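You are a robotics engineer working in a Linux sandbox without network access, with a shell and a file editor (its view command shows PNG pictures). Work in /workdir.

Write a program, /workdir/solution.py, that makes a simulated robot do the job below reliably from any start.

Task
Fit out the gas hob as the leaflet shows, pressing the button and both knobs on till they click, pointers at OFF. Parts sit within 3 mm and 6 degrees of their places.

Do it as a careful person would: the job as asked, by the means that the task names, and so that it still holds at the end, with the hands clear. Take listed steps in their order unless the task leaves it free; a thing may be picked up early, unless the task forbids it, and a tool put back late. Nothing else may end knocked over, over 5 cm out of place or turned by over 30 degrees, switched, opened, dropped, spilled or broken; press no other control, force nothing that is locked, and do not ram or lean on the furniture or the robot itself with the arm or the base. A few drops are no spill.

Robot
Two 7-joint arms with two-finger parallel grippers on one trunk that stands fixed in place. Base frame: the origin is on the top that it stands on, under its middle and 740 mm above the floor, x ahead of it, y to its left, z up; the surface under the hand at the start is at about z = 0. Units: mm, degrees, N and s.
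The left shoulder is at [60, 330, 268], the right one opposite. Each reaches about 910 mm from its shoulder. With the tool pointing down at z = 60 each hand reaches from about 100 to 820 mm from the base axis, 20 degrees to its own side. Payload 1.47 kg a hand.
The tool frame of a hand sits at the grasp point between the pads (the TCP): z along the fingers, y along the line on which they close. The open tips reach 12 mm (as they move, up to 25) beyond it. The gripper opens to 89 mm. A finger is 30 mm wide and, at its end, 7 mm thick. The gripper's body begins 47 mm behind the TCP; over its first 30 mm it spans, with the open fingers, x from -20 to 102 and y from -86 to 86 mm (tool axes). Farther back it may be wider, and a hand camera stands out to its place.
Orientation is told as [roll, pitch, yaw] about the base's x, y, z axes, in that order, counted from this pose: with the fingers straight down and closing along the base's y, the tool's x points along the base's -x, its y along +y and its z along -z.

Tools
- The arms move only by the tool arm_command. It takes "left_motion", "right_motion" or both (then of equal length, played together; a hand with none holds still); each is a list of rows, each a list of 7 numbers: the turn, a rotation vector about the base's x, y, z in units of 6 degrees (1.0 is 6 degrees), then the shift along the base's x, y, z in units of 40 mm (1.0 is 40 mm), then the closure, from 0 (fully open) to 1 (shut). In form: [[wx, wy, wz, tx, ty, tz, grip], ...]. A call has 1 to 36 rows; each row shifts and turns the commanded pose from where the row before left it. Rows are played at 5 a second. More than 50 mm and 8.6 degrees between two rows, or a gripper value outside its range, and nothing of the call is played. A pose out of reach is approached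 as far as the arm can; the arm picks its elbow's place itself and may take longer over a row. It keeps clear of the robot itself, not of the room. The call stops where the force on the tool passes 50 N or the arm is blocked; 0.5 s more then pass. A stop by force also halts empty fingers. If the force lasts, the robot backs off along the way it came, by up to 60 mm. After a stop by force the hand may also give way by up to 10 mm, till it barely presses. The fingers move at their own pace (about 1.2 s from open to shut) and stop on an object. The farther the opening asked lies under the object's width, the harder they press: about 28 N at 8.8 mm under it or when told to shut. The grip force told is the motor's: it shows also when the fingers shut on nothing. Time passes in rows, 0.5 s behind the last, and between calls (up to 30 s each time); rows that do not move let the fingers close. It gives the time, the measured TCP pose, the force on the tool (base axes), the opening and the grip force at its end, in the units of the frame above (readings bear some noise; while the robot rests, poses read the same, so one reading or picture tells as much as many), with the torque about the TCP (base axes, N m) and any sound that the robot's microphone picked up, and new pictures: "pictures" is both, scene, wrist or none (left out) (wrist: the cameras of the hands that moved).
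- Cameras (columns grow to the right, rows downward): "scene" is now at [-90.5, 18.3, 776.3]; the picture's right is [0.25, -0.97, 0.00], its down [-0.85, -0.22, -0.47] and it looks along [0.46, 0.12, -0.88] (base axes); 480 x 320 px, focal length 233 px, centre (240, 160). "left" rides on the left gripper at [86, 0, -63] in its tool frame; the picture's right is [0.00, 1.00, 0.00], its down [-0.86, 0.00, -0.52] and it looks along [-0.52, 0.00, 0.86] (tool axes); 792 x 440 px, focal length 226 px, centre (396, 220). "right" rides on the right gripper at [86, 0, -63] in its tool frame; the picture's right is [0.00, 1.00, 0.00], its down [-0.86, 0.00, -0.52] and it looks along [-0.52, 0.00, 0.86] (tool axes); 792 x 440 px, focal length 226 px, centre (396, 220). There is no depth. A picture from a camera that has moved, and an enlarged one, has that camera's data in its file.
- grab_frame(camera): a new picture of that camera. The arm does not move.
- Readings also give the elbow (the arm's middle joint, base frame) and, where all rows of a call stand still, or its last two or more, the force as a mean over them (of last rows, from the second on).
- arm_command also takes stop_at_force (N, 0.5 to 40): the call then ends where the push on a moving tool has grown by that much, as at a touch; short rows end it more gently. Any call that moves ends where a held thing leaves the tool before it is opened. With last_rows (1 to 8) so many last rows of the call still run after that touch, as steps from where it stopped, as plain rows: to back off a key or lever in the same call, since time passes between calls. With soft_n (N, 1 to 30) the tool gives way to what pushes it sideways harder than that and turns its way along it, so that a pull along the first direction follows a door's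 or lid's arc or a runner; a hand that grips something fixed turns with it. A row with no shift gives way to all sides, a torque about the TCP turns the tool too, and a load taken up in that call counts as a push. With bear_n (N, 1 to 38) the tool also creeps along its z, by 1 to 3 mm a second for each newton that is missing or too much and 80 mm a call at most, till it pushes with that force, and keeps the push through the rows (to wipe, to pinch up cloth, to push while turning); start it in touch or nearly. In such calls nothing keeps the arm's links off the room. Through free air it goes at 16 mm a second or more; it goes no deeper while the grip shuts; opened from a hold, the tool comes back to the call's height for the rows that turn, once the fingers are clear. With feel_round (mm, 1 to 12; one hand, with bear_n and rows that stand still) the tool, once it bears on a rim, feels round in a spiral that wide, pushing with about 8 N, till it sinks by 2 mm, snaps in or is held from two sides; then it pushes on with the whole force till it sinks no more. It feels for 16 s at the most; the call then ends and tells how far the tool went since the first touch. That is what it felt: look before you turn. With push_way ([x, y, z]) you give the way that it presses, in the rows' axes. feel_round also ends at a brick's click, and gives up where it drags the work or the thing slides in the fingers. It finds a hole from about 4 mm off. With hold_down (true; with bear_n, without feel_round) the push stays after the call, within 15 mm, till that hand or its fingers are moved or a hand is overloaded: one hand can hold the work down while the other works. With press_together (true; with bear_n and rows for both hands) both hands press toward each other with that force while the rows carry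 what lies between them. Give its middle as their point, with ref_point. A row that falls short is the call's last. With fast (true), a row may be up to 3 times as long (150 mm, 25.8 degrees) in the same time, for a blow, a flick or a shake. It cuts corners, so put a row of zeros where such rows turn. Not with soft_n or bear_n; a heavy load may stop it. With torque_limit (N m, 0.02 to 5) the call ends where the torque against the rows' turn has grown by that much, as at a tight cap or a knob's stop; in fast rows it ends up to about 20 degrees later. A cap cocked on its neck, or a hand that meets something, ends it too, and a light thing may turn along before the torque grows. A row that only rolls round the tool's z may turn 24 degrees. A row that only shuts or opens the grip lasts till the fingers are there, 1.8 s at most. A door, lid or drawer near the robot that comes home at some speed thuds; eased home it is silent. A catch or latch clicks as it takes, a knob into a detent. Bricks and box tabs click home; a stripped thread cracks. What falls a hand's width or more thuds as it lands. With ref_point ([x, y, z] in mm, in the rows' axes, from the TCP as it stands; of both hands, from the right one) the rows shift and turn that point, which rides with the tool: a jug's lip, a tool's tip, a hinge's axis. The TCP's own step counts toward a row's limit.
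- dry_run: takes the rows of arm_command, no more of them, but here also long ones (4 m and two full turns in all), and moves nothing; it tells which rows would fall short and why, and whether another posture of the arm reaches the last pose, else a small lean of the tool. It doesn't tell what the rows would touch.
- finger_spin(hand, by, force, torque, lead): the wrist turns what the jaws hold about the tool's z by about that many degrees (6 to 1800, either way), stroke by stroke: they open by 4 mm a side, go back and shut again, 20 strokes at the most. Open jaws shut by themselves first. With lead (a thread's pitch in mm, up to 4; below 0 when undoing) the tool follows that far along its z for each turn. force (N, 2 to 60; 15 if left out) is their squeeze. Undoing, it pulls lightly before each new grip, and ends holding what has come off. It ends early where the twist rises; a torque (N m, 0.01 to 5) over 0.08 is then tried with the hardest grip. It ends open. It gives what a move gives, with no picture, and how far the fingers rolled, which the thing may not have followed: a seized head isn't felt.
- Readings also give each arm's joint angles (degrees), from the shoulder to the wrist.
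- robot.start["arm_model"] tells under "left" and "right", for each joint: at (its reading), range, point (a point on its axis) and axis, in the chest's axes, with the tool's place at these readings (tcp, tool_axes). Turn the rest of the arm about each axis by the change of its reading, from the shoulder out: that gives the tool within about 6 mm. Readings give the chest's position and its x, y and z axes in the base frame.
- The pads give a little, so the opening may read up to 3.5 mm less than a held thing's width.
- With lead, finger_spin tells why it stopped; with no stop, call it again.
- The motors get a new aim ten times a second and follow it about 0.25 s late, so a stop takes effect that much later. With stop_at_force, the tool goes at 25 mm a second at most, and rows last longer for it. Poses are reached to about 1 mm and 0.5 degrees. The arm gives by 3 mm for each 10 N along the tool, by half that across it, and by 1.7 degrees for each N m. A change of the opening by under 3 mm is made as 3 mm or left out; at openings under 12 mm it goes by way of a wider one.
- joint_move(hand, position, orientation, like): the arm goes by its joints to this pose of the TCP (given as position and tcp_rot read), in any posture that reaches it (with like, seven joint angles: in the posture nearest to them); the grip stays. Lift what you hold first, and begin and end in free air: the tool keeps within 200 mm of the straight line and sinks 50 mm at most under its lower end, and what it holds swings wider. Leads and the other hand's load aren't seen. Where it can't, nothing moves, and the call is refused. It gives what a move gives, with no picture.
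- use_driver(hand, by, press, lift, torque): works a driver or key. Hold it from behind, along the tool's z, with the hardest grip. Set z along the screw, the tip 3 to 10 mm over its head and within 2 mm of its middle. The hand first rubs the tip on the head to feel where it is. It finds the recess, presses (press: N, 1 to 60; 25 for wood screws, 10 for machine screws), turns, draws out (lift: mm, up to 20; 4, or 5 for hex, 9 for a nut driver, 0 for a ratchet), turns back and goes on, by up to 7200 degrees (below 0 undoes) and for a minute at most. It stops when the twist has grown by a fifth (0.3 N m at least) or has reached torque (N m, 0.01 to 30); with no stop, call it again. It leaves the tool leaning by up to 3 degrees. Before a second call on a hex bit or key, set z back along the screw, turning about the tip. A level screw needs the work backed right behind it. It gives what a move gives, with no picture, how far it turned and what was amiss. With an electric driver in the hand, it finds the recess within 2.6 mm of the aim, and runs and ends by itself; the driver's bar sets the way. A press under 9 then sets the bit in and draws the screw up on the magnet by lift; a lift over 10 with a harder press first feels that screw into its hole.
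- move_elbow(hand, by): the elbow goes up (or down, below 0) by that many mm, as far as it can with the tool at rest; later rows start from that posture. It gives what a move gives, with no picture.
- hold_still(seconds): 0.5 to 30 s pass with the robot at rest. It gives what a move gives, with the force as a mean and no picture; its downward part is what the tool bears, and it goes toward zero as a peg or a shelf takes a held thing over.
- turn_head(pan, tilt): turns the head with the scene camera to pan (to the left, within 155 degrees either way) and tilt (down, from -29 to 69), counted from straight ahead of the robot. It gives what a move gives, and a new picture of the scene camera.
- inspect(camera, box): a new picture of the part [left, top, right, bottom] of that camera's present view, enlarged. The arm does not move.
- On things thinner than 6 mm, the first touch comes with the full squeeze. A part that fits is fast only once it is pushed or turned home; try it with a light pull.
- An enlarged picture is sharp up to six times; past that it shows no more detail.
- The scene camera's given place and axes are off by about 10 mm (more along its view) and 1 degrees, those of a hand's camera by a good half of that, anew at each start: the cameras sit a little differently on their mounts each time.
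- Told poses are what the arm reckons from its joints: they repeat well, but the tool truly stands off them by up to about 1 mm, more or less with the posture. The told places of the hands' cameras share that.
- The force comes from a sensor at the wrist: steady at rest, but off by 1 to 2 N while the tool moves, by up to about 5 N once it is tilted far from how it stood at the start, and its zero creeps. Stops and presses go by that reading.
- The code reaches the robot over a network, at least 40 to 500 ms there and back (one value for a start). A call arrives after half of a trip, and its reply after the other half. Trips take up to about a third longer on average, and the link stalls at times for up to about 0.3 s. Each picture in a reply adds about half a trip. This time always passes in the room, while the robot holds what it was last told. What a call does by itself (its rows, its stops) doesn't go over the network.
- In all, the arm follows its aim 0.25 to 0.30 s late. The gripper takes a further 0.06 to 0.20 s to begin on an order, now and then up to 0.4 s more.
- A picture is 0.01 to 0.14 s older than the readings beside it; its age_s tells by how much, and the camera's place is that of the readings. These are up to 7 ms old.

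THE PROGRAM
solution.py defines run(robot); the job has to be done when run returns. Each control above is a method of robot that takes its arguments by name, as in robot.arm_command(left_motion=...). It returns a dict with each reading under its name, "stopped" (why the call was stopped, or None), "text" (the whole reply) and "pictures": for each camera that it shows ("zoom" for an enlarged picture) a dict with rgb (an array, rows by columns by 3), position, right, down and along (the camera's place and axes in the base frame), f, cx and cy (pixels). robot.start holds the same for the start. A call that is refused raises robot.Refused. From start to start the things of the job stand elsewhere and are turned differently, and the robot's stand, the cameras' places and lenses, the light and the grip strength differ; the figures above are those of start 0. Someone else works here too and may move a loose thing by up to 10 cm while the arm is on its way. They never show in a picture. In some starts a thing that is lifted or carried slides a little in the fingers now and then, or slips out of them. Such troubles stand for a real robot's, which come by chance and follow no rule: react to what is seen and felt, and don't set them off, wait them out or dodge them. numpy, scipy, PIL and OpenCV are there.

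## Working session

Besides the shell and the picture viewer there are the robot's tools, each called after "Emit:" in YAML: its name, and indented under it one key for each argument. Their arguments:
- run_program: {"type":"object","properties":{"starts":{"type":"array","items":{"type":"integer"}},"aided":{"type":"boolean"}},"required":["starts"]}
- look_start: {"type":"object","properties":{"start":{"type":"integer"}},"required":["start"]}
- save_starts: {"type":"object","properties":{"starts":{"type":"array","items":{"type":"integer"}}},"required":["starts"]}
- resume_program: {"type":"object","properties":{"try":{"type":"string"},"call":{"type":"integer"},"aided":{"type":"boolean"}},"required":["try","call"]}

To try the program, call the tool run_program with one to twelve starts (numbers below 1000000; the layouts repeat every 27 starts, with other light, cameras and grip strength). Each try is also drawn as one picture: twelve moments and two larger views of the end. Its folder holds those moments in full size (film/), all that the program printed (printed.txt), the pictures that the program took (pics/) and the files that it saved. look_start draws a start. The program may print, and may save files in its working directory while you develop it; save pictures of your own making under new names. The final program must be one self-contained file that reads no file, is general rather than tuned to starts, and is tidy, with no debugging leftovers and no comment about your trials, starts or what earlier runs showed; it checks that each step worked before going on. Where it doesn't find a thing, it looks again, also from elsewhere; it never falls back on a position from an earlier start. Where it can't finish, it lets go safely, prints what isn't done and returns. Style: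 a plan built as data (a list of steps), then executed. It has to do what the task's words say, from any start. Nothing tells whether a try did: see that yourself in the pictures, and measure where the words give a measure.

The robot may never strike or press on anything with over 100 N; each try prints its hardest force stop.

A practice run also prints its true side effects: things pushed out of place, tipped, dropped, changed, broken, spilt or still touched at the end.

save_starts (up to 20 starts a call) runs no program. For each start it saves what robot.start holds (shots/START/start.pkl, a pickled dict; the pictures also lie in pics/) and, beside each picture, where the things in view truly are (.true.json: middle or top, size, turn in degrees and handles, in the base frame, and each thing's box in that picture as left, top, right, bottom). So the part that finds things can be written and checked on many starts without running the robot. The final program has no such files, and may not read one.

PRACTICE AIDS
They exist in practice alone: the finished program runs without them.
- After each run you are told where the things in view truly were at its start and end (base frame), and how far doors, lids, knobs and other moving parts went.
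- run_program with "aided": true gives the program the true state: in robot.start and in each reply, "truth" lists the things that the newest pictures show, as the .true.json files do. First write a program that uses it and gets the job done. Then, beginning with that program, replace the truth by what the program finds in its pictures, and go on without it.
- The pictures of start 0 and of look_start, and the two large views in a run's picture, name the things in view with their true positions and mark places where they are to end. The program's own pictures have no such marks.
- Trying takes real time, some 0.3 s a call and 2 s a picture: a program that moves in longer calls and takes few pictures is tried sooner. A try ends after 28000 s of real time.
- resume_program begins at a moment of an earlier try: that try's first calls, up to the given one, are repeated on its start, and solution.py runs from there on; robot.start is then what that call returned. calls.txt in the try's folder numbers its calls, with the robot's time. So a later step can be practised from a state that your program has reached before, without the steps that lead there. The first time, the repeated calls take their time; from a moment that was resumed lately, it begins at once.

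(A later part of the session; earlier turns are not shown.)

```bash
cd /workdir && cat src/f_find.py
```

```text
# ----------------------------------------------------------------------------------------------------
# Finding things in pictures

# Mixes of the colours in which the ground is brighter than a thing of that colour.
CONTRASTS = {"steel": 7 * GREEN, "light": 3 * GREEN - 1.5 * GREY, "dark": 3 * GREEN + 1.5 * GREY,
             "red": GREY - 1.5 * RED}
MOUNT_ERROR = np.array([5.0, 5.0, 5.0, 0.6, 0.6, 0.6])
LEVEL_LEEWAY = np.array([15.0, 15.0, 0, 0, 0, 8.0])     # of a thing that stands on something level
LEANING_LEEWAY = np.array([15.0, 15.0, 6.0, 12.0, 12.0, 8.0])
FAINTEST_EDGE = 0.22
CLOSE_BY = 260.0
OUTLINE, SPOT, RIM = range(3)


def box(x, y, z):
    return np.array(list(itertools.product(x, y, z)), float)


def lathed(*profile):
    return np.vstack([ring(radius, z, 48) for radius, z in profile])


def circle(centre, radius, z):
    return ring(radius, z, int(np.clip(2 * radius, 10, 48))) + [*centre, 0]


@dataclass
class Shape:
    """How a thing looks: the corners of its convex solids, and closed lines round its finer features."""
    colour: str
    solids: list
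    spots: tuple = ()       # darker than what is round them
    rims: tuple = ()        # darker or brighter, as the light falls
    spacing: float = 3.0

    def edges(self, pose, eye):
        """Points on the edges seen from `eye`, the edges' directions there, and the sort of each edge.

        Spots and rims run counterclockwise when seen from the side on which they show.
        """
        def flat(points):
            x, y, z = (apply(pose, points) - eye).T
            return np.c_[x, y].astype(np.float32) / np.maximum(-z, 1).astype(np.float32)[:, None]

        hulls = [solid[cv2.convexHull(flat(solid), returnPoints=False).ravel()] for solid in self.solids]
        spots, rims = ([loop for loop in loops if cv2.contourArea(flat(loop), oriented=True) > 0]
                       for loops in (self.spots, self.rims))
        loops = hulls + spots + rims
        starts, spans = np.vstack(loops), np.vstack([np.roll(loop, -1, 0) - loop for loop in loops])
        counts = np.maximum(np.round(norm(spans) / self.spacing), 1).astype(int)
        side = np.repeat(np.arange(len(counts)), counts)
        shares = (np.arange(len(side)) - (np.cumsum(counts) - counts)[side] + 0.5) / counts[side]
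        points = starts[side] + shares[:, None] * spans[side]
        owner = np.repeat(np.arange(len(loops)), [len(loop) for loop in loops])[side]
        sorts = np.repeat([OUTLINE, SPOT, RIM], [len(hulls), len(spots), len(rims)])[owner]
        keep, depths = np.ones(len(points), bool), eye[2] - apply(pose, points)[:, 2]
        for index, corners in enumerate(map(flat, hulls)):
            outward = unit(np.roll(corners, -1, 0) - corners) @ [[0, -1], [1, 0]]
            beyond = (flat(points) @ outward.T - (corners * outward).sum(1)).max(1)
            keep &= (sorts != OUTLINE) | (owner == index) | (beyond * depths > 1)
        return points[keep], unit(spans[side])[keep], sorts[keep]

    def stencil(self, yaw, cell, band):
        """Weights that give 1 on a map where the shape is 1 and the ground round it is 0."""
        plans = [solid @ turn(Z, yaw)[:2].T / cell for solid in self.solids]
        reach, pen = math.ceil(band / cell), cv2.getStructuringElement
        half = math.ceil(np.abs(np.vstack(plans)).max()) + reach + 1
        body = np.zeros((2 * half + 1,) * 2, np.uint8)
        for plan in plans:
            cv2.fillConvexPoly(body, cv2.convexHull(((plan + half) * 16).astype(np.int32)), 1, shift=4)
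        pen = pen(cv2.MORPH_ELLIPSE, (2 * reach + 1,) * 2)
        inner, outer = body - cv2.erode(body, pen), cv2.dilate(body, pen) - body
        return (inner / inner.sum() - outer / outer.sum()).astype(np.float32)

    def tracing(self, pose, cell):
        """Weights that give 1 on an edge map where the edges of the shape, seen from above, all show."""
        points, ways, sorts = self.edges(pose, 1000 * UP)
        cells = np.round(apply(pose, points[sorts != SPOT])[:, 1::-1] / cell).astype(int)
        half = np.abs(cells).max()
        weights = np.zeros((2 * half + 1,) * 2, np.complex64)
        weights[tuple((cells + half).T)] = -(ways[sorts != SPOT] @ pose[:3, :3].T @ [1, 1j, 0]) ** 2
        return weights / np.abs(weights).sum()


def all_round(points, count):
    return [points @ turn(Z, angle).T for angle in np.arange(count) * 360 / count]


def support_shape():
    quarter = [box((69.1, 78.8), (-78.8, 78.8), (28.1, 37.8)), box((25, 78.8), (-3.9, 3.9), (39.8, 47.9)),
               lathed((4, 0), (4, 28))[::4] + [SUPPORT_LEG, SUPPORT_LEG, 0]]
    return Shape("dark", [solid for piece in quarter for solid in all_round(piece, 4)], spacing=5.0)


def crown_shape(radius):
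    inner, outer = radius - 1.7, radius + 0.1
    slot = np.array([(inner, 0.75, 20), (inner, -0.75, 20), (outer, -0.75, 19.5), (outer, 0.75, 19.5)])
    return Shape("light", [lathed((radius - 0.2, 19.3))], all_round(slot, 24), [circle((0, 0), radius - 14.6, 19.4)])


def hob_shape():
    plate = box(*np.outer(PLATE_HALF, (-1, 1)), (BODY_Z, PLATE_Z))
    body = box(*np.outer(BODY_HALF, (-1, 1)), (0, BODY_Z))
    rims = [circle(LARGE_CUP, radius, CUP_Z - 0.4) for radius in (21.3, 31.8)]
    rims += [circle(SMALL_CUP, radius, CUP_Z - 0.4) for radius in (15.0, 24.8)]
    rims += [circle(xy, radius, 47.0) for xy in SOCKETS for radius in (6.0, 8.8)]
    return Shape("steel", [plate, body], [circle(xy, 2.55, PLATE_Z + 0.7) for xy in OFF_DOTS], rims, 6.0)


def leaflet_solid():
    (length, depth), ridge = LEAFLET_HALF, LEAFLET_HALF[1] - LEAFLET_LEAN * LEAFLET_HEIGHT
    return np.vstack([box((-length, length), (-depth, depth), [0]),
                      box((-length, length), [ridge], [LEAFLET_HEIGHT])])


HOB_SHAPE, LEAFLET_SHAPE = hob_shape(), Shape("light", [leaflet_solid()], spacing=10.0)
SHAPES = {SUPPORT: support_shape(), LARGE_CROWN: crown_shape(30), SMALL_CROWN: crown_shape(23),
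          LARGE_CAP: Shape("dark", [lathed((29.9, 7.1), (29.9, 14.2), (28.2, 16))]),
          SMALL_CAP: Shape("dark", [lathed((22.9, 7.1), (22.9, 14.2), (21.1, 16))]),
          KNOB: Shape("dark", [lathed((18, 0), (17.7, 22), (15.7, 24))]),
          BUTTON: Shape("red", [lathed((10.9, 0), (10.7, 16), (8.7, 18))])}
POINTER_SHAPE = Shape("light", [box((-1.5, 1.5), (4, 16.2), [KNOB.height])], spacing=0.5)


@dataclass
class Match:
    """Where a picture shows the edges of a shape."""
    view: View
    points: np.ndarray      # in the shape's frame
    pixels: np.ndarray
    normals: np.ndarray
    looked_for: int         # how many edge points are in sight
    in_all: int

    def misses(self, pose, mount=None):
        return ((self.view.project(apply(pose, self.points), mount) - self.pixels) * self.normals).sum(1)


def match_edges(view, shape, pose, reach, blocks=()):
    """Looks for each edge of the shape within `reach` mm of where the pose puts it."""
    points, ways, sorts = shape.edges(pose, view.eye)
    in_all, shown = len(points), view.shows(apply(pose, points), blocks)
    shown &= (sorts == OUTLINE) | (view.scale(apply(pose, points)) * shape.spacing > 2.5)
    if shown.sum() < 6:
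        return None
    points, ways, sorts = points[shown], ways[shown], sorts[shown]
    pixels = view.project(apply(pose, points))
    normals = unit(view.project(apply(pose, points + 0.1 * ways)) - pixels) @ [[0, 1], [-1, 0]]
    spans = np.maximum(reach * view.scale(apply(pose, points)), 1.5)
    steps = np.linspace(-1, 1, 2 * int(np.clip(2 * np.median(spans), 4, 24)) + 1)
    probes = pixels[:, None] + (spans[:, None] * steps)[..., None] * normals[:, None]
    inner, outer = (sample(view.colours, probes + side * normals[:, None]) for side in (-1, 1))
    change = (outer - inner) / ((outer + inner) @ GREY / 2).mean(1)[:, None, None]
    brighter = 2.5 * change @ GREY
    strength = np.choose(sorts[:, None], [change @ CONTRASTS[shape.colour], brighter, np.abs(brighter)])
    best = np.argmax(strength * (1 - 0.4 * steps ** 2), 1)
    at = np.clip(best, 1, len(steps) - 2)
    before, peak, after = (strength[np.arange(len(at)), at + i] for i in (-1, 0, 1))
    finer = np.clip((before - after) / (2 * np.minimum(before - 2 * peak + after, -1e-6)), -1, 1)
    pixels += (spans * (steps[at] + finer * (steps[1] - steps[0])))[:, None] * normals
    found = (best == at) & (peak > FAINTEST_EDGE)
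    return Match(view, points[found], pixels[found], normals[found], len(points), in_all)


@dataclass
class Fit:
    pose: np.ndarray
    agreement: float = 0.0      # the share of the edges in sight that were found in their place
    in_sight: float = 0.0       # the share of the edges in sight, in the best picture

    @property
    def sureness(self):
        return self.agreement * min(1.0, 0.5 + self.in_sight)

    @property
    def is_sure(self):
        return self.sureness > 0.6


def fit_shape(views, shape, pose, leeway, reaches, blocks=(), pivot=None, cameras=()):
    """Moves a pose until the shape's edges lie on those in the pictures.

    `leeway` is the likely shift and turn along the axes of `pivot`, by default the shape's own.
    The mounts of the given cameras are corrected along with the pose.
    """
    pivot = pose if pivot is None else pivot
    held_at, scales = inverse(pivot) @ pose, np.concatenate([leeway] + [MOUNT_ERROR] * len(cameras))
    state = np.concatenate([np.zeros(6)] + [camera.mount / MOUNT_ERROR for camera in cameras])
    free = np.flatnonzero(scales)

    def unpack(state):
        change, *mounts = (state * scales).reshape(-1, 6)
        return pivot @ make_pose(change[:3], rotation_by(change[3:])) @ held_at, dict(zip(cameras, mounts))

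    def misses(state):
        pose, mounts = unpack(state)
        return np.concatenate([match.misses(pose, mounts.get(match.view.camera)) for match in matches])

    for reach in reaches:
        matches = list(filter(None, (match_edges(view, shape, pose, reach, blocks) for view in views)))
        if sum(len(match.points) for match in matches) < 6:
            return Fit(pose)
        scale = np.concatenate([match.view.scale(apply(pose, match.points)) for match in matches])
        errors, step = misses(state), np.zeros(len(free))
        slopes = np.stack([misses(state + 0.01 * nudge) - errors for nudge in np.eye(len(state))[free]], 1) / 0.01
        for width in np.array([1, 0.5, 0.3, 0.2, 0.15]) * reach:
            left = errors + slopes @ step
            weights = 1 / (1 + (left / np.maximum(width * scale, 0.4)) ** 2) ** 2 / (1 + (0.7 * scale) ** 2)
            normal = (slopes.T * weights) @ slopes + np.eye(len(free))
            step = -np.linalg.solve(normal, slopes.T @ (weights * errors) + state[free])
        state[free] += step
        pose, mounts = unpack(state)
        for camera, mount in mounts.items():
            camera.mount = mount
    agreeing = np.abs(errors + slopes @ step) < np.maximum(0.8, 0.8 * scale)
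    return Fit(pose, agreeing.sum() / sum(match.looked_for for match in matches),
               max(match.looked_for / match.in_all for match in matches))


def solid_map(views, grid, bench, blocks=()):
    """For each point of a level grid: 0.5 where a thing is seen, -0.5 where the bench is, 0 where neither."""
    total, weight = np.zeros(grid.shape[:2]), np.full(grid.shape[:2], 1e-4)
    for view in views:
        share = view.shows(grid, blocks) * view.detail(grid) ** 2
        total, weight = total + share * (0.5 - view.at(view.bench, grid)), weight + share
    return (total / weight * bench.holds(grid)).astype(np.float32)


def edge_map(views, grid, blocks):
    """For each point of a level grid, the edge seen there as a complex number with twice its angle."""
    total, weight = np.zeros(grid.shape[:2], complex), np.full(grid.shape[:2], 1e-4)
    for view in views:
        share = view.shows(grid, blocks) * view.detail(grid) ** 2
        along_y, along_x = np.gradient(
            cv2.GaussianBlur(np.log(view.at(view.colours, grid)), (0, 0), 0.8), axis=(0, 1))
        edges = ((along_x + 1j * along_y) ** 2).sum(-1)
        total, weight = total + share * edges / (np.abs(edges) + 0.004), weight + share
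    return total / weight


def peaks(scores, grid, least):
    """Where maps of scores peak, as (x, y, index of the best map), the highest first."""
    best = np.max(scores, 0)
    found = np.argwhere((best > least) & (best == cv2.dilate(best, np.ones((9, 9)))))
    return [(*grid[i, j, :2], np.argmax([score[i, j] for score in scores]))
            for i, j in sorted(found, key=lambda peak: -best[tuple(peak)])]


def correlated(values, weights):
    return sum(cv2.filter2D(np.float32(half(values)), -1, np.float32(half(weights)),
                            borderType=cv2.BORDER_CONSTANT)
               for half in (np.real, np.imag) if half(weights).any())


def likely_places(solid, grid, shape, yaws, band, least):
    """Upright poses at which the shape stands out in a solid map, the clearest first."""
    cell = norm(grid[0, 1] - grid[0, 0])
    scores = [correlated(solid, shape.stencil(yaw, cell, band)) for yaw in yaws]
    return [upright(x, y, 0, yaws[index]) for x, y, index in peaks(scores, grid, least)]


def bench_grid(bench, cell, z, around=None):
    """A level grid over the whole bench, or else close round a point."""
    corners = apply(bench.top, box(*np.outer(bench.top_half, (-1, 1)), [0]))[:, :2]
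    low, high = corners.min(0), corners.max(0)
    return level_grid(*((low, high) if around is None else (around[:2] - CLOSE_BY, around[:2] + CLOSE_BY)), cell, z)


def find_hob(views, bench):
    """The rough pose of the hob's plate, either way round, or None."""
    grid = bench_grid(bench, 6, PLATE_Z)
    places = likely_places(solid_map(views, grid, bench), grid, HOB_SHAPE, range(0, 180, 3), 24, 0.5)
    return places[0] if places else None


def calibrate_on_hob(views, rough, cameras):
    """Fits the hob and the cameras' mounts together. The cups and sockets tell which end is which."""
    fit = fit_shape(views, HOB_SHAPE, rough, LEVEL_LEEWAY, (16, 10, 6, 4), cameras=cameras)
    fit = max((fit_shape(views, HOB_SHAPE, fit.pose @ upright(0, 0, 0, yaw), LEVEL_LEEWAY, (2,)) for yaw in (0, 180)),
              key=lambda fit: fit.agreement)
    return fit_shape(views, HOB_SHAPE, fit.pose, LEVEL_LEEWAY, (2.5, 1.5, 1.5), cameras=cameras)


def find_leaflet(views, bench):
    """The pose of the leaflet, which stands with its back to the wall, or None."""
    views = [view for view in views if view.eye[2] > LEAFLET_HEIGHT + 50]
    grid, blocks = bench_grid(bench, 6, 0), bench.hob_blocks()
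    yaws = yaw_of(bench.top) + np.arange(-45, 46, 3)
    places = likely_places(solid_map(views, grid, bench, blocks), grid, LEAFLET_SHAPE, yaws, 24, 0.2)
    fits = [fit_shape(views, LEAFLET_SHAPE, place, LEVEL_LEEWAY, (40, 25, 12, 6, 4), blocks) for place in places[:4]]
    return max(fits, key=lambda fit: fit.agreement).pose if fits else None


def best_views(views, point, blocks, count=3):
    """The pictures that show a point, the closest first."""
    showing = [view for view in views if view.shows(point + ring(12, 0, 4), blocks).mean() > 0.6]
    return sorted(showing, key=lambda view: -view.detail(point))[:count]


def fit_part(views, kind, pose, reaches, blocks=(), leeway=LEVEL_LEEWAY):
    """Fits a part that lies at about that pose."""
    fit = fit_shape(views, SHAPES[kind], pose, leeway, reaches, blocks, pivot=make_pose(kind.middle(pose)))
    if kind is KNOB and fit.agreement and tip_of(fit.pose) == UPRIGHT:
        fit.pose = turned_to_pointer(views, fit.pose)
    return fit


def turned_to_pointer(views, pose):
    """A knob's pose, turned about its axis so that its y runs along the white pointer."""
    angles = np.arange(-180, 180, 2.0)
    rays = apply(pose, np.linspace((0, 6, KNOB.height), (0, 13, KNOB.height), 6) @ turn(Z, -angles))
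    light = sum(view.at(view.shade, rays).mean(1) * view.scale(pose[:3, 3]) ** 2 for view in views)
    rough = pose @ upright(0, 0, 0, angles[np.argmax(gaussian_filter1d(light, 4, mode="wrap"))])
    fit = fit_shape(views, POINTER_SHAPE, rough, LEVEL_LEEWAY * 2, (2, 1.2, 0.8))
    return rough @ upright(0, 0, 0, yaw_of(inverse(rough) @ fit.pose)) if fit.is_sure else rough


def fit_held(view, grip, tool, tolerance):
    """Fits a part in the fingers. Unless it looks to be where it was, it may have slid or swung."""
    kind, expected = grip.kind, tool @ inverse(grip.tool)
    fit = fit_shape([view], SHAPES[kind], expected, LEVEL_LEEWAY, (4, 3, 2, 1.5))
    if not fit.is_sure or apart(fit.pose, expected) > tolerance:
        pads = tool @ upright(0, 0, tip_reach(kind.width) - 4)
        swings = (0, 10, -10, 20, -20, 32, -32) if kind is SUPPORT else (0,)
        guesses = [raised(pads @ make_pose(np.zeros(3), turn(Y, swing)) @ inverse(pads) @ expected, height)
                   for swing in swings for height in (0, -5, 5)]
        fits = [fit_shape([view], SHAPES[kind], guess, np.array([4, 2, 4, 1, 6, 8.0]), (8, 5, 3, 2, 1.5), pivot=pads)
                for guess in guesses]
        fit = max(fits, key=lambda fit: fit.sureness)
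    if kind is KNOB:
        fit.pose = turned_to_pointer([view], fit.pose)
    return fit


def looks_gone(views, part, blocks):
    """Whether a picture shows the bare bench where the part was."""
    points = apply(part.pose, part_spheres(part.kind)[:, :3])
    return any(view.shows(points, blocks).mean() > 0.7 and np.median(view.at(view.bench, points)) > 0.7
               for view in views)


def find_parts(views, bench, around=None):
    """The parts that stand on the bench in these pictures, as (kind, fit), the surest first."""
    blocks, sightings = bench.screens(), []
    for kinds, z, yaws in (([SUPPORT], 34, range(0, 90, 4)), (ROUND_KINDS, 14, [0])):
        grid = bench_grid(bench, 4, z, around)
        solid = solid_map(views, grid, bench, blocks)
        for kind in kinds:
            for place in likely_places(solid, grid, SHAPES[kind], yaws, 8, 0.25)[:12]:
                closest = best_views(views, raised(place, z)[:3, 3], blocks)
                sightings.append((kind, fit_part(closest, kind, place, (9, 6, 4, 2), blocks)))
    kept = []
    for kind, fit in sorted(sightings, key=lambda sighting: -sighting[1].sureness):
        if fit.is_sure and all(apart(fit.pose, other.pose) > 25 for _, other in kept):
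            kept.append((kind, fit))
    return kept


def ways_to_lie(kind):
    """Each way up in which a fallen part may lie, the height of its outline then, and its distinct yaws."""
    if kind is SUPPORT:
        return [(UPRIGHT, 36, range(0, 90, 3))]
    return [(UPRIGHT, kind.height - 2, [0]), (UPSIDE_DOWN, kind.height - kind.rim - 1, [0]),
            (ON_ITS_SIDE, 1.3 * kind.radius, range(0, 360, 20))]


def fit_fallen(views, kind, guesses, blocks):
    """Fits of a part that lies level or leans about as one of the guesses says, the likeliest first."""
    def fitted(pose, leeway, doubt):
        fit = fit_part(best_views(views, kind.middle(pose), blocks) or views, kind, pose, (9, 6, 4, 2, 1.5),
                       blocks, leeway)
        fit.agreement -= doubt
        return fit

    fits = sorted((fitted(guess, LEVEL_LEEWAY, 0) for guess in guesses), key=lambda fit: -fit.sureness)
    fits += [fitted(fit.pose, LEANING_LEEWAY, 0.1) for fit in fits[:6]]
    return sorted((fit for fit in fits if fit.is_sure), key=lambda fit: -fit.sureness)


def find_fallen(views, bench, kind):
    """A part of that kind, lying any way up on the bench or the hob, that is not yet known; or None."""
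    def is_near(point, part):
        return norm(point - part.middle) < 12

    blocks, known = bench.screens(), bench.loose + bench.seated()
    guesses = [bench.seat(step) for step in PLAN if step.kind is kind and step not in bench.fitted]
    for floor, (tip, height, yaws) in itertools.product((0, PLATE_Z), ways_to_lie(kind)):
        grid = bench_grid(bench, 2, floor + height, bench.hob[:3, 3] if floor else None)
        edges = edge_map(views, grid, blocks) * bench.holds(grid)
        scores = [correlated(edges, SHAPES[kind].tracing(kind.lying(tip=tip, yaw=yaw), 2)) for yaw in yaws]
        found = [kind.lying(x, y, tip, yaws[index] + about, floor) for x, y, index in peaks(scores, grid, 0.2)
                 for about in ((0, 180) if tip == ON_ITS_SIDE else (0,))]
        guesses += [pose for pose in found if not any(is_near(kind.middle(pose), part) for part in known)][:8]
    for fit in fit_fallen(views, kind, guesses, blocks):
        middle = kind.middle(fit.pose)
        fit.agreement -= 0.1 * sum(is_near(middle, part) for part in bench.misses if part.kind is kind)
        if fit.is_sure and not any(norm(middle - part.middle) < 8 for part in known):
            return Part(kind, fit.pose)
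    return None
```

```bash
cd /workdir && cat src/g_eyes.py src/h_work.py src/dev_log.py
```

```text
# ----------------------------------------------------------------------------------------------------
# Looking

SEAT_TOLERANCE, POINTER_TOLERANCE = 2.7, 3.5


class Eyes:
    """Takes the pictures and keeps the bench's record up to date from them."""

    def __init__(self, rig):
        self.rig, self.bench = rig, rig.bench
        self.cameras = {name: Camera(picture) for name, picture in rig.robot.start["pictures"].items()}

    def view(self, camera, picture, covers=()):
        return View(picture, self.cameras[camera], np.vstack([self.rig.spheres(), *covers]))

    def wide(self, hand, covers=()):
        return self.view(hand.side, self.rig.call("grab_frame", camera=hand.side)["pictures"][hand.side], covers)

    def zoomed(self, hand, kind, pose):
        """An enlarged picture of a part."""
        told = self.rig.robot.start["pictures"][hand.side]
        size, focal = np.array(np.shape(told["rgb"])[1::-1]), told["f"]
        camera = hand.pose @ HAND_CAMERA @ self.cameras[hand.side].correction()
        local = apply(inverse(camera), apply(pose, [0, 0, 0.7 * kind.height]))
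        reach = size * np.clip((1.3 * kind.radius + 14) * focal / local[2] / size[1], 1 / 12, 1 / 2)
        middle = np.clip(size / 2 + focal * local[:2] / local[2], reach, size - reach)
        box = [round(edge) for edge in (*(middle - reach), *(middle + reach))]
        return self.view(hand.side, self.rig.call("inspect", camera=hand.side, box=box)["pictures"]["zoom"])

    def head_sweep(self, pans, tilt):
        return [self.view("scene", self.rig.call("turn_head", pan=pan, tilt=tilt)["pictures"]["scene"])
                for pan in pans]

    def spin(self, hand, posture):
        """Pictures from one posture with the hand rolled to three angles."""
        views = []
        space = hand.space(self.bench.obstacles(), parked=True)
        for roll in (-120, 0, 120) if hand.posture[6] < 0 else (120, 0, -120):
            goal = np.r_[posture[:6], roll]
            if np.min(space.clearance(goal)) > 15 and hand.try_travel(goal):
                views.append(self.wide(hand))
        return views

    def lookouts(self, hand, near):
        """Postures high over the bench with their distances from a pose, the nearest first."""
        poses = [hand.round_shoulder(azimuth, radius, 400)
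                 for azimuth in range(-90, 91, 45) for radius in (300, 540)]
        found = [(apart(pose, near), hand, hand.posture_for(pose)) for pose in poses if self.bench.holds(pose[:3, 3])]
        return sorted((lookout for lookout in found if lookout[2] is not None), key=lambda lookout: lookout[0])

    def hob_views(self, hand):
        """Pictures of the hob from close above, looking four ways."""
        spots = [self.bench.hob @ upright(x, y, 215) for x in range(-160, 161, 40) for y in (-50, 0, 50)]
        spots.sort(key=lambda spot: apart(spot, self.bench.hob) / 3 + abs(
            norm(spot[:2, 3] - hand.arm.shoulder[:2]) - 420))
        views = []
        for roll in (-135, -45, 45, 135) if hand.posture[6] < 0 else (135, 45, -45, -135):
            for spot in spots:
                x, y = spot[:2, 3] - hand.arm.shoulder[:2]
                tool = turn(Z, math.degrees(math.atan2(y, x)) + 180 + roll) @ TOOL_DOWN
                posture = hand.posture_for(make_pose(spot[:3, 3] - tool @ [70, 0, 0], tool))
                if posture is not None:
                    views += [self.wide(hand)] if hand.try_travel(posture) else []
                    break
        return views

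    def find_bench(self):
        views = []
        for pans, tilt in (((-85, 85, 15), 52), ((50, -50, -130, 130, 0), 65)):
            views += self.head_sweep(pans, tilt)
            found = find_bench_top(views)
            if found:
                self.bench.top, self.bench.top_half = found
                return
        raise Setback("the bench top is not in sight")

    def survey(self):
        """Find the hob, the leaflet and the parts, and calibrate the hands' cameras on the hob."""
        bench, hands, views = self.bench, self.rig.hands, []
        bench.hob = bench.leaflet = None
        for lookouts in itertools.zip_longest(*(self.lookouts(hand, bench.top) for hand in hands)):
            for _, hand, posture in filter(None, lookouts):
                views += self.spin(hand, posture)
            bench.hob = find_hob(views, bench)
            bench.leaflet = None if bench.hob is None else find_leaflet(views, bench)
            if bench.leaflet is None:
                continue
            for hand in sorted(hands, key=lambda hand: hand.is_parked):
                views += self.hob_views(hand)
            fit = calibrate_on_hob(views, bench.hob, [self.cameras[hand.side] for hand in hands])
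            bench.hob, bench.leaflet = fit.pose, find_leaflet(views, bench)
            if fit.agreement > 0.55 and bench.leaflet is not None:
                self.note_parts(views)
                return
            bench.hob = bench.leaflet = None
        raise Setback("the hob and its leaflet are not in sight")

    def note_parts(self, views, around=None):
        """Bring the list of loose parts up to date, the latest seen last. Gives those that were seen."""
        bench, blocks, seen = self.bench, self.bench.screens(), []
        for part in list(bench.loose):
            middle = apply(part.pose, [0, 0, part.kind.height / 2])
            if around is None or norm((middle - around)[:2]) < CLOSE_BY:
                closest = views if part.kind is SUPPORT and around is not None else best_views(views, middle, blocks)
                fit = fit_part(closest, part.kind, part.pose, (7, 4, 2), blocks)
                if fit.is_sure:
                    part.pose = fit.pose
                    seen.append(part)
                elif looks_gone(closest, part, blocks):
                    bench.forget(part)
        for kind, fit in find_parts(views, bench, around):
            rivals = [part for part in bench.loose if apart(part.pose, fit.pose) < 25]
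            if not any(part in seen or fit.in_sight < 0.85 for part in rivals):
                seen.append(Part(kind, fit.pose))
                bench.loose = [part for part in bench.loose if part not in rivals]
        ranked = seen + [part for part in reversed(bench.loose) if part not in seen]
        bench.loose = [part for index, part in enumerate(ranked)
                       if sum(other.kind is part.kind for other in ranked[:index]) < bench.still_loose(part.kind)][::-1]
        return [part for part in seen if part in bench.loose]

    def make_sure_of(self, kind):
        """If no loose part of this kind is known, look for one from place after place."""
        def known():
            return any(part.kind is kind for part in self.bench.loose)

        if known():
            return
        near = self.bench.last_seen.get(kind, self.bench.top)
        lookouts = [lookout for hand in self.rig.hands for lookout in self.lookouts(hand, near)]
        for _, hand, posture in sorted(lookouts, key=lambda lookout: lookout[0] + 150 * lookout[1].is_parked):
            self.note_parts(self.spin(hand, posture))
            if known():
                return
        raise Setback(f"no {kind.name} is in sight")

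    def measure_loose(self, hand, part):
        """Measure the part under the hand, and those round it."""
        if part not in self.note_parts([self.wide(hand)], hand.pose[:3, 3]):
            self.bench.forget(part)
            raise Setback(f"the {part.kind.name} is no longer where it was")

    def measure_held(self, hand, tolerance=0.7):
        """Measure how the part sits in the fingers."""
        grip = hand.held
        fit = fit_held(self.zoomed(hand, grip.kind, hand.pose @ inverse(grip.tool)), grip, hand.pose, tolerance)
        if fit.sureness < 0.5:
            raise Setback(f"the {grip.kind.name} does not sit well in the fingers")
        hand.held = Grip(grip.kind, inverse(fit.pose) @ hand.pose, grip.pitch)

    def measure_hob(self, hand):
        """Measure the hob from the posture in which the hand is to work on it."""
        covers = [placed(part_spheres(step.kind), self.bench.seat(step)) for step in self.bench.fitted]
        covers.append(placed(part_spheres(hand.held.kind), hand.pose @ inverse(hand.held.tool)))
        fit = fit_shape([self.wide(hand, covers)], HOB_SHAPE, self.bench.hob, np.array([3, 3, 1, 0.2, 0.2, 1]),
                        (6, 3, 2, 1.5))
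        if fit.agreement < 0.35:
            raise HobMoved("the hob is no longer where it was")
        here = apply(inverse(self.bench.hob), hand.pose[:3, 3] * [1, 1, 0] + CUP_Z * UP)
        self.bench.hob = upright(*apply(fit.pose, here)[:2], 0, yaw_of(fit.pose)) @ upright(*-here[:2])

    def on_seat(self, views, step, least=0.55):
        """Fits the step's part at its seat; gives the fit and whether the part sits as it should."""
        seat = self.bench.seat(step)
        fit = fit_part(views, step.kind, seat, (8, 5, 3, 1.5))
        turned = abs(wrap(yaw_of(fit.pose) - yaw_of(seat), step.kind.period)) if step.kind.period else 0
        return fit, fit.sureness > least and apart(fit.pose, seat) < SEAT_TOLERANCE and turned < POINTER_TOLERANCE

    def check_seated(self, hand, step):
        """Look at a part that was let go. One that is not on its seat counts as loose again."""
        fit, seated = self.on_seat([self.zoomed(hand, step.kind, self.bench.seat(step))], step)
        if not seated:
            self.bench.fitted.remove(step)
            self.bench.last_seen[step.kind] = fit.pose
            if fit.agreement > 0.3:
                self.bench.loose.append(Part(step.kind, raised(fit.pose, 2)))
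            raise Setback(f"the {step.kind.name} is not on its seat")

    def out_of_place(self, hand):
        """The steps whose parts are not seen on their seats. A crown is hidden, but carries its cap."""
        views = self.hob_views(hand)
        return [step for step in self.bench.fitted if step.kind.colour != "light" and not self.on_seat(
            best_views(views, raised(self.bench.seat(step), step.kind.height)[:3, 3], ()), step, 0.35)[1]]


# ----------------------------------------------------------------------------------------------------
# Doing the steps

TRIES_PER_STEP = 12
LOW_HOVER = 30.0
SEATED_WITHIN = 1.8
PRESS_FORCES = (20, 30, 40, 40)


class Fitter:
    def __init__(self, robot):
        self.bench = Bench()
        self.rig = Rig(robot, self.bench)
        self.eyes = Eyes(self.rig)
        self.chooser = Chooser(self.bench, self.rig.hands)

    def approach(self, move):
        """Come down over the part in two stages, looking at it each time. Gives the way down to the grip."""
        hand, part = move.hand, move.part
        hand.set_opening(part.kind.width + OPEN_TO_TAKE)
        for _ in range(4):
            descent = self.chooser.taking(hand, move.grip, part.pose, None if hand.is_parked else hand.posture)
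            if descent is None:
                raise Setback(f"the {part.kind.name} needs another grip")
            hand.travel(descent.hover)
            for height in (LOW_HOVER, 0):
                before = part.pose
                self.eyes.measure_loose(hand, part)
                pose = followed(descent.pose, before, part)
                room = hand.space(self.bench.obstacles(without=part.pose)).tool_clearance(pose)
                if apart(pose, descent.pose) > 12 or angle_between(pose, descent.pose) > 10 or room < LEAST_ROOM:
                    break
                descent.pose = pose
                if not height:
                    return descent
                if not hand.glide(raised(pose, descent.height)) or not hand.glide(raised(pose, height)):
                    hand.failed.append(descent.hover)
                    break
            hand.rise(descent.pose[2, 3] + descent.height)
        raise Setback(f"the hand does not get down to the {part.kind.name}")

    def grasp(self, move):
        hand, kind = move.hand, move.part.kind
        descent = self.approach(move)
        there = hand.glide(raised(descent.pose, LOW_HOVER)) and hand.glide(descent.pose, 5, stop_at_force=6)
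        if there:
            hand.set_opening(0)
        else:
            hand.failed.append(descent.hover)
        if not there or abs(hand.opening - kind.width) > 4.5:
            hand.set_opening(kind.width + OPEN_TO_TAKE)
            raise Setback(f"the fingers did not get hold of the {kind.name}")
        return descent

    def take(self, move):
        hand, part = move.hand, move.part
        descent = self.grasp(move)
        self.bench.forget(part)
        hand.held = Grip(part.kind, inverse(part.pose) @ hand.pose, move.grip.pitch)
        self.eyes.measure_held(hand, tolerance=3)
        hand.glide(raised(descent.pose, descent.height), 12)
        self.eyes.measure_held(hand)

    def let_go(self, hand, width, height):
        hand.held = None
        hand.set_opening(width + OPEN_TO_LEAVE)
        hand.rise(height)

    def slide(self, move):
        hand, part = move.hand, move.part
        descent = self.grasp(move)
        start = hand.pose
        hand.glide(make_pose(move.slide + 2 * UP) @ hand.aim, 5, stop_at_force=12)
        part.pose = make_pose((hand.pose[:3, 3] - start[:3, 3]) * [1, 1, 0]) @ part.pose
        self.let_go(hand, part.kind.width + 6, descent.pose[2, 3] + descent.height)

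    def bring_over(self, hand, place, free):
        """Carry the held part over a place; gives the way down and the pose that the part is to have."""
        descent = self.chooser.leaving(hand, hand.held, place, free, hand.posture)
        if descent is None:
            raise Setback(f"the {hand.held.kind.name} cannot be put there with this grip")
        hand.travel(descent.hover)
        return descent, descent.pose @ inverse(hand.held.tool)

    def put_down(self, hand, place):
        kind = hand.held.kind
        descent, place = self.bring_over(hand, place, free=True)
        hand.glide(raised(descent.pose, -4), 4, stop_at_force=3)
        self.bench.loose.append(Part(kind, place))
        self.let_go(hand, kind.width, descent.pose[2, 3] + descent.height)

    def put_away(self, hand):
        """Set the held part down on the nearest free place, or else on what is under it."""
        part = Part(hand.held.kind, hand.pose @ inverse(hand.held.tool))
        hand.rise(hand.aim[2, 3] + self.bench.carrying_height() - part.pose[2, 3])
        places = [place for place in self.chooser.free_places(part) if hand.reaches_well(place)]
        for place in places[:20]:
            if self.chooser.leaving(hand, hand.held, place, free=True):
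                return self.put_down(hand, place)
        return self.lower_and_let_go(hand)

    def lower_and_let_go(self, hand):
        kind, height = hand.held.kind, hand.aim[2, 3]
        self.bench.last_seen[kind] = hand.pose
        hand.glide(raised(hand.aim, -height), 5, stop_at_force=3)
        self.let_go(hand, kind.width, height)

    def lower_onto_seat(self, hand, step, target):
        """Lower the part until it bears, feeling for the seat if it catches. Tells whether it sank home."""
        def is_home():
            return hand.pose[2, 3] - target[2, 3] < SEATED_WITHIN

        heavy = step.kind is SUPPORT
        if not hand.settle(raised(target, step.lead + 3)):
            return False
        hand.glide(raised(hand.aim, -step.lead - 9), 2, stop_at_force=10 if heavy else 5)
        if not is_home():
            hand.command(hand.still(2), bear_n=12 if heavy else 8, feel_round=4)
            hand.aim = hand.pose
            hand.check_load()
        return is_home()

    def fit(self, hand, step):
        """Put the held part on its seat and let go."""
        descent, place = self.bring_over(hand, self.bench.seat(step), free=False)
        on_hob = inverse(self.bench.hob) @ place
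        self.eyes.measure_held(hand)
        for _ in range(3):
            if not hand.glide(raised(self.bench.hob @ on_hob @ hand.held.tool, step.lead + 14), 12):
                hand.failed.append(descent.hover)
                break
            self.eyes.measure_hob(hand)
            self.eyes.measure_held(hand)
            target = self.bench.hob @ on_hob @ hand.held.tool
            if self.lower_onto_seat(hand, step, target):
                self.bench.fitted.append(step)
                self.let_go(hand, step.kind.width, descent.pose[2, 3] + descent.height)
                return self.eyes.check_seated(hand, step)
            hand.rise(target[2, 3] + step.lead + 14)
        raise Setback(f"the {step.kind.name} does not go onto its seat")

    def press(self, hand, step, clicks_before):
        """Press a seated part with the shut fingertips until it has clicked."""
        top = step.seat[2] + step.kind.height + tip_reach(0)
        over, height = make_pose([*self.bench.seat(step)[:2, 3], top], hand.aim[:3, :3]), hand.aim[2, 3]
        hand.set_opening(0)
        for force in PRESS_FORCES:
            if self.rig.clicks > clicks_before:
                break
            hand.glide(raised(over, 6))
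            hand.glide(raised(over, -20), 1, stop_at_force=force)
        hand.rise(height)
        self.eyes.check_seated(hand, step)
        return self.rig.clicks > clicks_before

    def advance(self, step):
        """Make the next move toward a step. Tells whether the step is done."""
        self.eyes.make_sure_of(step.kind)
        move = self.chooser.choose(step)
        if move.slide is not None:
            self.slide(move)
            return False
        self.take(move)
        if move.onward is not None:
            self.put_down(move.hand, move.onward)
            return False
        clicks = self.rig.clicks
        self.fit(move.hand, step)
        if step.press and not self.press(move.hand, step, clicks):
            print(f"Not done: {step.label}; it is on its seat, but no click was heard.")
        return True

    def clear_hands(self):
        """Put down what is held and lift the hands clear of everything."""
        for hand in self.rig.hands:
            for release in (self.put_away, self.lower_and_let_go):
                try:
                    if hand.held:
                        release(hand)
                except Setback as setback:
                    print(setback)
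            hand.rise(self.bench.carrying_height() + 40)

    def do(self, step):
        for _ in range(TRIES_PER_STEP):
            try:
                if self.advance(step):
                    return
            except Setback as setback:
                print(f"{step.label}: {setback}")
                self.clear_hands()
                if isinstance(setback, HobMoved):
                    self.eyes.survey()
        raise Setback(f"giving up on this step: {step.label}")

    def work_through(self, plan):
        """Carry out the plan and look it over. Gives the steps whose parts are out of place."""
        self.eyes.find_bench()
        self.eyes.survey()
        for step in plan:
            self.do(step)
        return self.eyes.out_of_place(next(hand for hand in self.rig.hands if not hand.is_parked))


def followed(tool, before, part):
    """The tool's pose, moved along with a part that was thought to stand at `before`."""
    turned = wrap(yaw_of(part.pose) - yaw_of(before), part.kind.period) if part.kind.period else 0
    return upright(*part.pose[:3, 3], turned) @ upright(*-before[:3, 3]) @ tool


def run(robot):
    fitter, amiss = Fitter(robot), []
    try:
        amiss = fitter.work_through(PLAN)
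    except (Setback, robot.Refused) as trouble:
        print(trouble)
    fitter.clear_hands()
    undone = [step.label for step in PLAN if step in amiss or step not in fitter.bench.fitted]
    print("Not done: " + "; ".join(undone) if undone else "The hob is fitted out.")


# ======== development logging
import sys, pickle, time, traceback, os
np.set_printoptions(precision=1, suppress=True, linewidth=200)
LOG = []; TAG = ['']
_call = Rig.call
def call(self, control, **a):
    self.n = getattr(self, 'n', 0) + 1
    try:
        r = _call(self, control, **a)
    except Exception as e:
        print('   REFUSED', self.n, control, {k: np.round(v, 0).tolist() if isinstance(v, list) else v for k, v in a.items() if 'motion' not in k}, str(e)[:160]); raise
    if r.get('pictures'): self.truth = r.get('truth')
    ex = [ln[:200] for ln in r['text'].split('\n') if not ln.startswith(('left_', 'right_', 'chest', 'head', 'time_s', 'truth')) and 'joints allow' not in ln and 'stops so far' not in ln] if 'time_s' in r and not r.get('pictures') else []
    ex = [e.replace("the commanded pose now lies on the row's line, as far along as the tool got", '').replace('the force on the tool changed by as much as was asked', 'touch') for e in ex]
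    ex = [e.replace('stopped in row 2 (left hand): it sank and bears again, or is held from two sides; the commanded pose is now the measured one', 'sank').replace('stopped in row 2 (right hand): it sank and bears again, or is held from two sides; the commanded pose is now the measured one', 'sank').replace('tool went since the first touch', 'went').replace(' hand out of reach, approached as far as the arm can', ' SHORT') for e in ex]
    if ex and not (len(ex) == 1 and 'touch; ' in ex[0] and a.get('stop_at_force') in (3, 5, 10, 20)):
        h = a.get('hand') or ('left' if 'left_motion' in a else 'right')
        print('  ', self.n, r['time_s'], control, h, r[h + '_position'], r[h + '_tcp_rot'], 'w', r[h + '_grip_width'], *ex)
    return r
Rig.call = call
_view = Eyes.view
def view(self, camera, picture, covers=()):
    v = _view(self, camera, picture, covers)
    hand = next((h for h in self.rig.hands if h.side == camera), None)
    f = sys._getframe(1); names = []
    while f is not None and len(names) < 5:
        names.append(f.f_code.co_name); f = f.f_back
    LOG.append(dict(n=getattr(self.rig, 'n', 0), camera=camera, by=names, step=TAG[0], picture={k: x for k, x in picture.items() if k != 'rgb'}, body=self.rig.spheres(), truth=getattr(self.rig, 'truth', None),
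                    tool=hand and hand.pose, opening=hand and hand.opening, mount=self.cameras[camera].mount.copy(), held=hand and hand.held and (hand.held.kind.name, hand.held.tool),
                    hob=self.bench.hob, leaflet=self.bench.leaflet, top=(self.bench.top, self.bench.top_half), loose=[(p.kind.name, p.pose) for p in self.bench.loose], fitted=[PLAN.index(s) for s in self.bench.fitted]))
    return v
Eyes.view = view
def after(cls, name, fn):
    old = getattr(cls, name)
    def new(self, *a, **k):
        r = old(self, *a, **k); fn(self, r, *a); return r
    setattr(cls, name, new)
_do = Fitter.do
def do(self, step, *a):
    TAG[0] = step.label; print('==', step.label, 'call', self.rig.n, 't', self.rig.readings['time_s'], 'pic', len(LOG))
    return _do(self, step, *a)
Fitter.do = do
after(Chooser, 'choose', lambda s, m, step: print('   move', m.hand.side, m.grip.pitch, m.part.pose[:3, 3].round(), '' if m.onward is None else m.onward[:2, 3].round(), '' if m.slide is None else m.slide.round()))
after(Eyes, 'survey', lambda s, r: print('hob', s.bench.hob[:2, 3], round(yaw_of(s.bench.hob), 1), 'leaflet', s.bench.leaflet[:2, 3], 'parts', len(s.bench.loose), s.cameras['left'].mount, s.cameras['right'].mount))
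after(Fitter, 'lower_onto_seat', lambda s, r, hand, step, t: print('   home', r, (hand.pose - t)[:3, 3] @ t[:3, :3] * [1, 1, -1]))
after(Eyes, 'on_seat', lambda s, r, views, step, *a: print('   on seat', r[1], (r[0].pose - s.bench.seat(step))[:2, 3], f'{wrap(yaw_of(r[0].pose) - yaw_of(s.bench.hob), step.kind.period or 1e-9):.1f} {r[0].agreement:.2f} {r[0].in_sight:.2f}'))
_held = fit_held
def fit_held(view, grip, tool, tolerance):
    f = _held(view, grip, tool, tolerance); p = tool @ inverse(grip.tool); d = (f.pose - p)[:3, 3] @ tool[:3, :3]
    if np.abs(d).max() > (2.5 if tolerance > 1 else .7) or f.sureness < .62: print('   SLID pic', len(LOG) - 1, d, f'tilt {tilt_of(f.pose):.1f} {f.agreement:.2f} {f.in_sight:.2f}')
    return f
_run = run
def run(robot):
    real = sys.stdout; sys.stdout = open('out.txt', 'w', buffering=1); t0 = time.time()
    try:
        _run(robot)
    except Exception:
        print(traceback.format_exc())
    print('real s', round(time.time() - t0), 'cpu', round(time.process_time()))
    pickle.dump(LOG, open('log.pkl', 'wb')); sys.stdout = real
```

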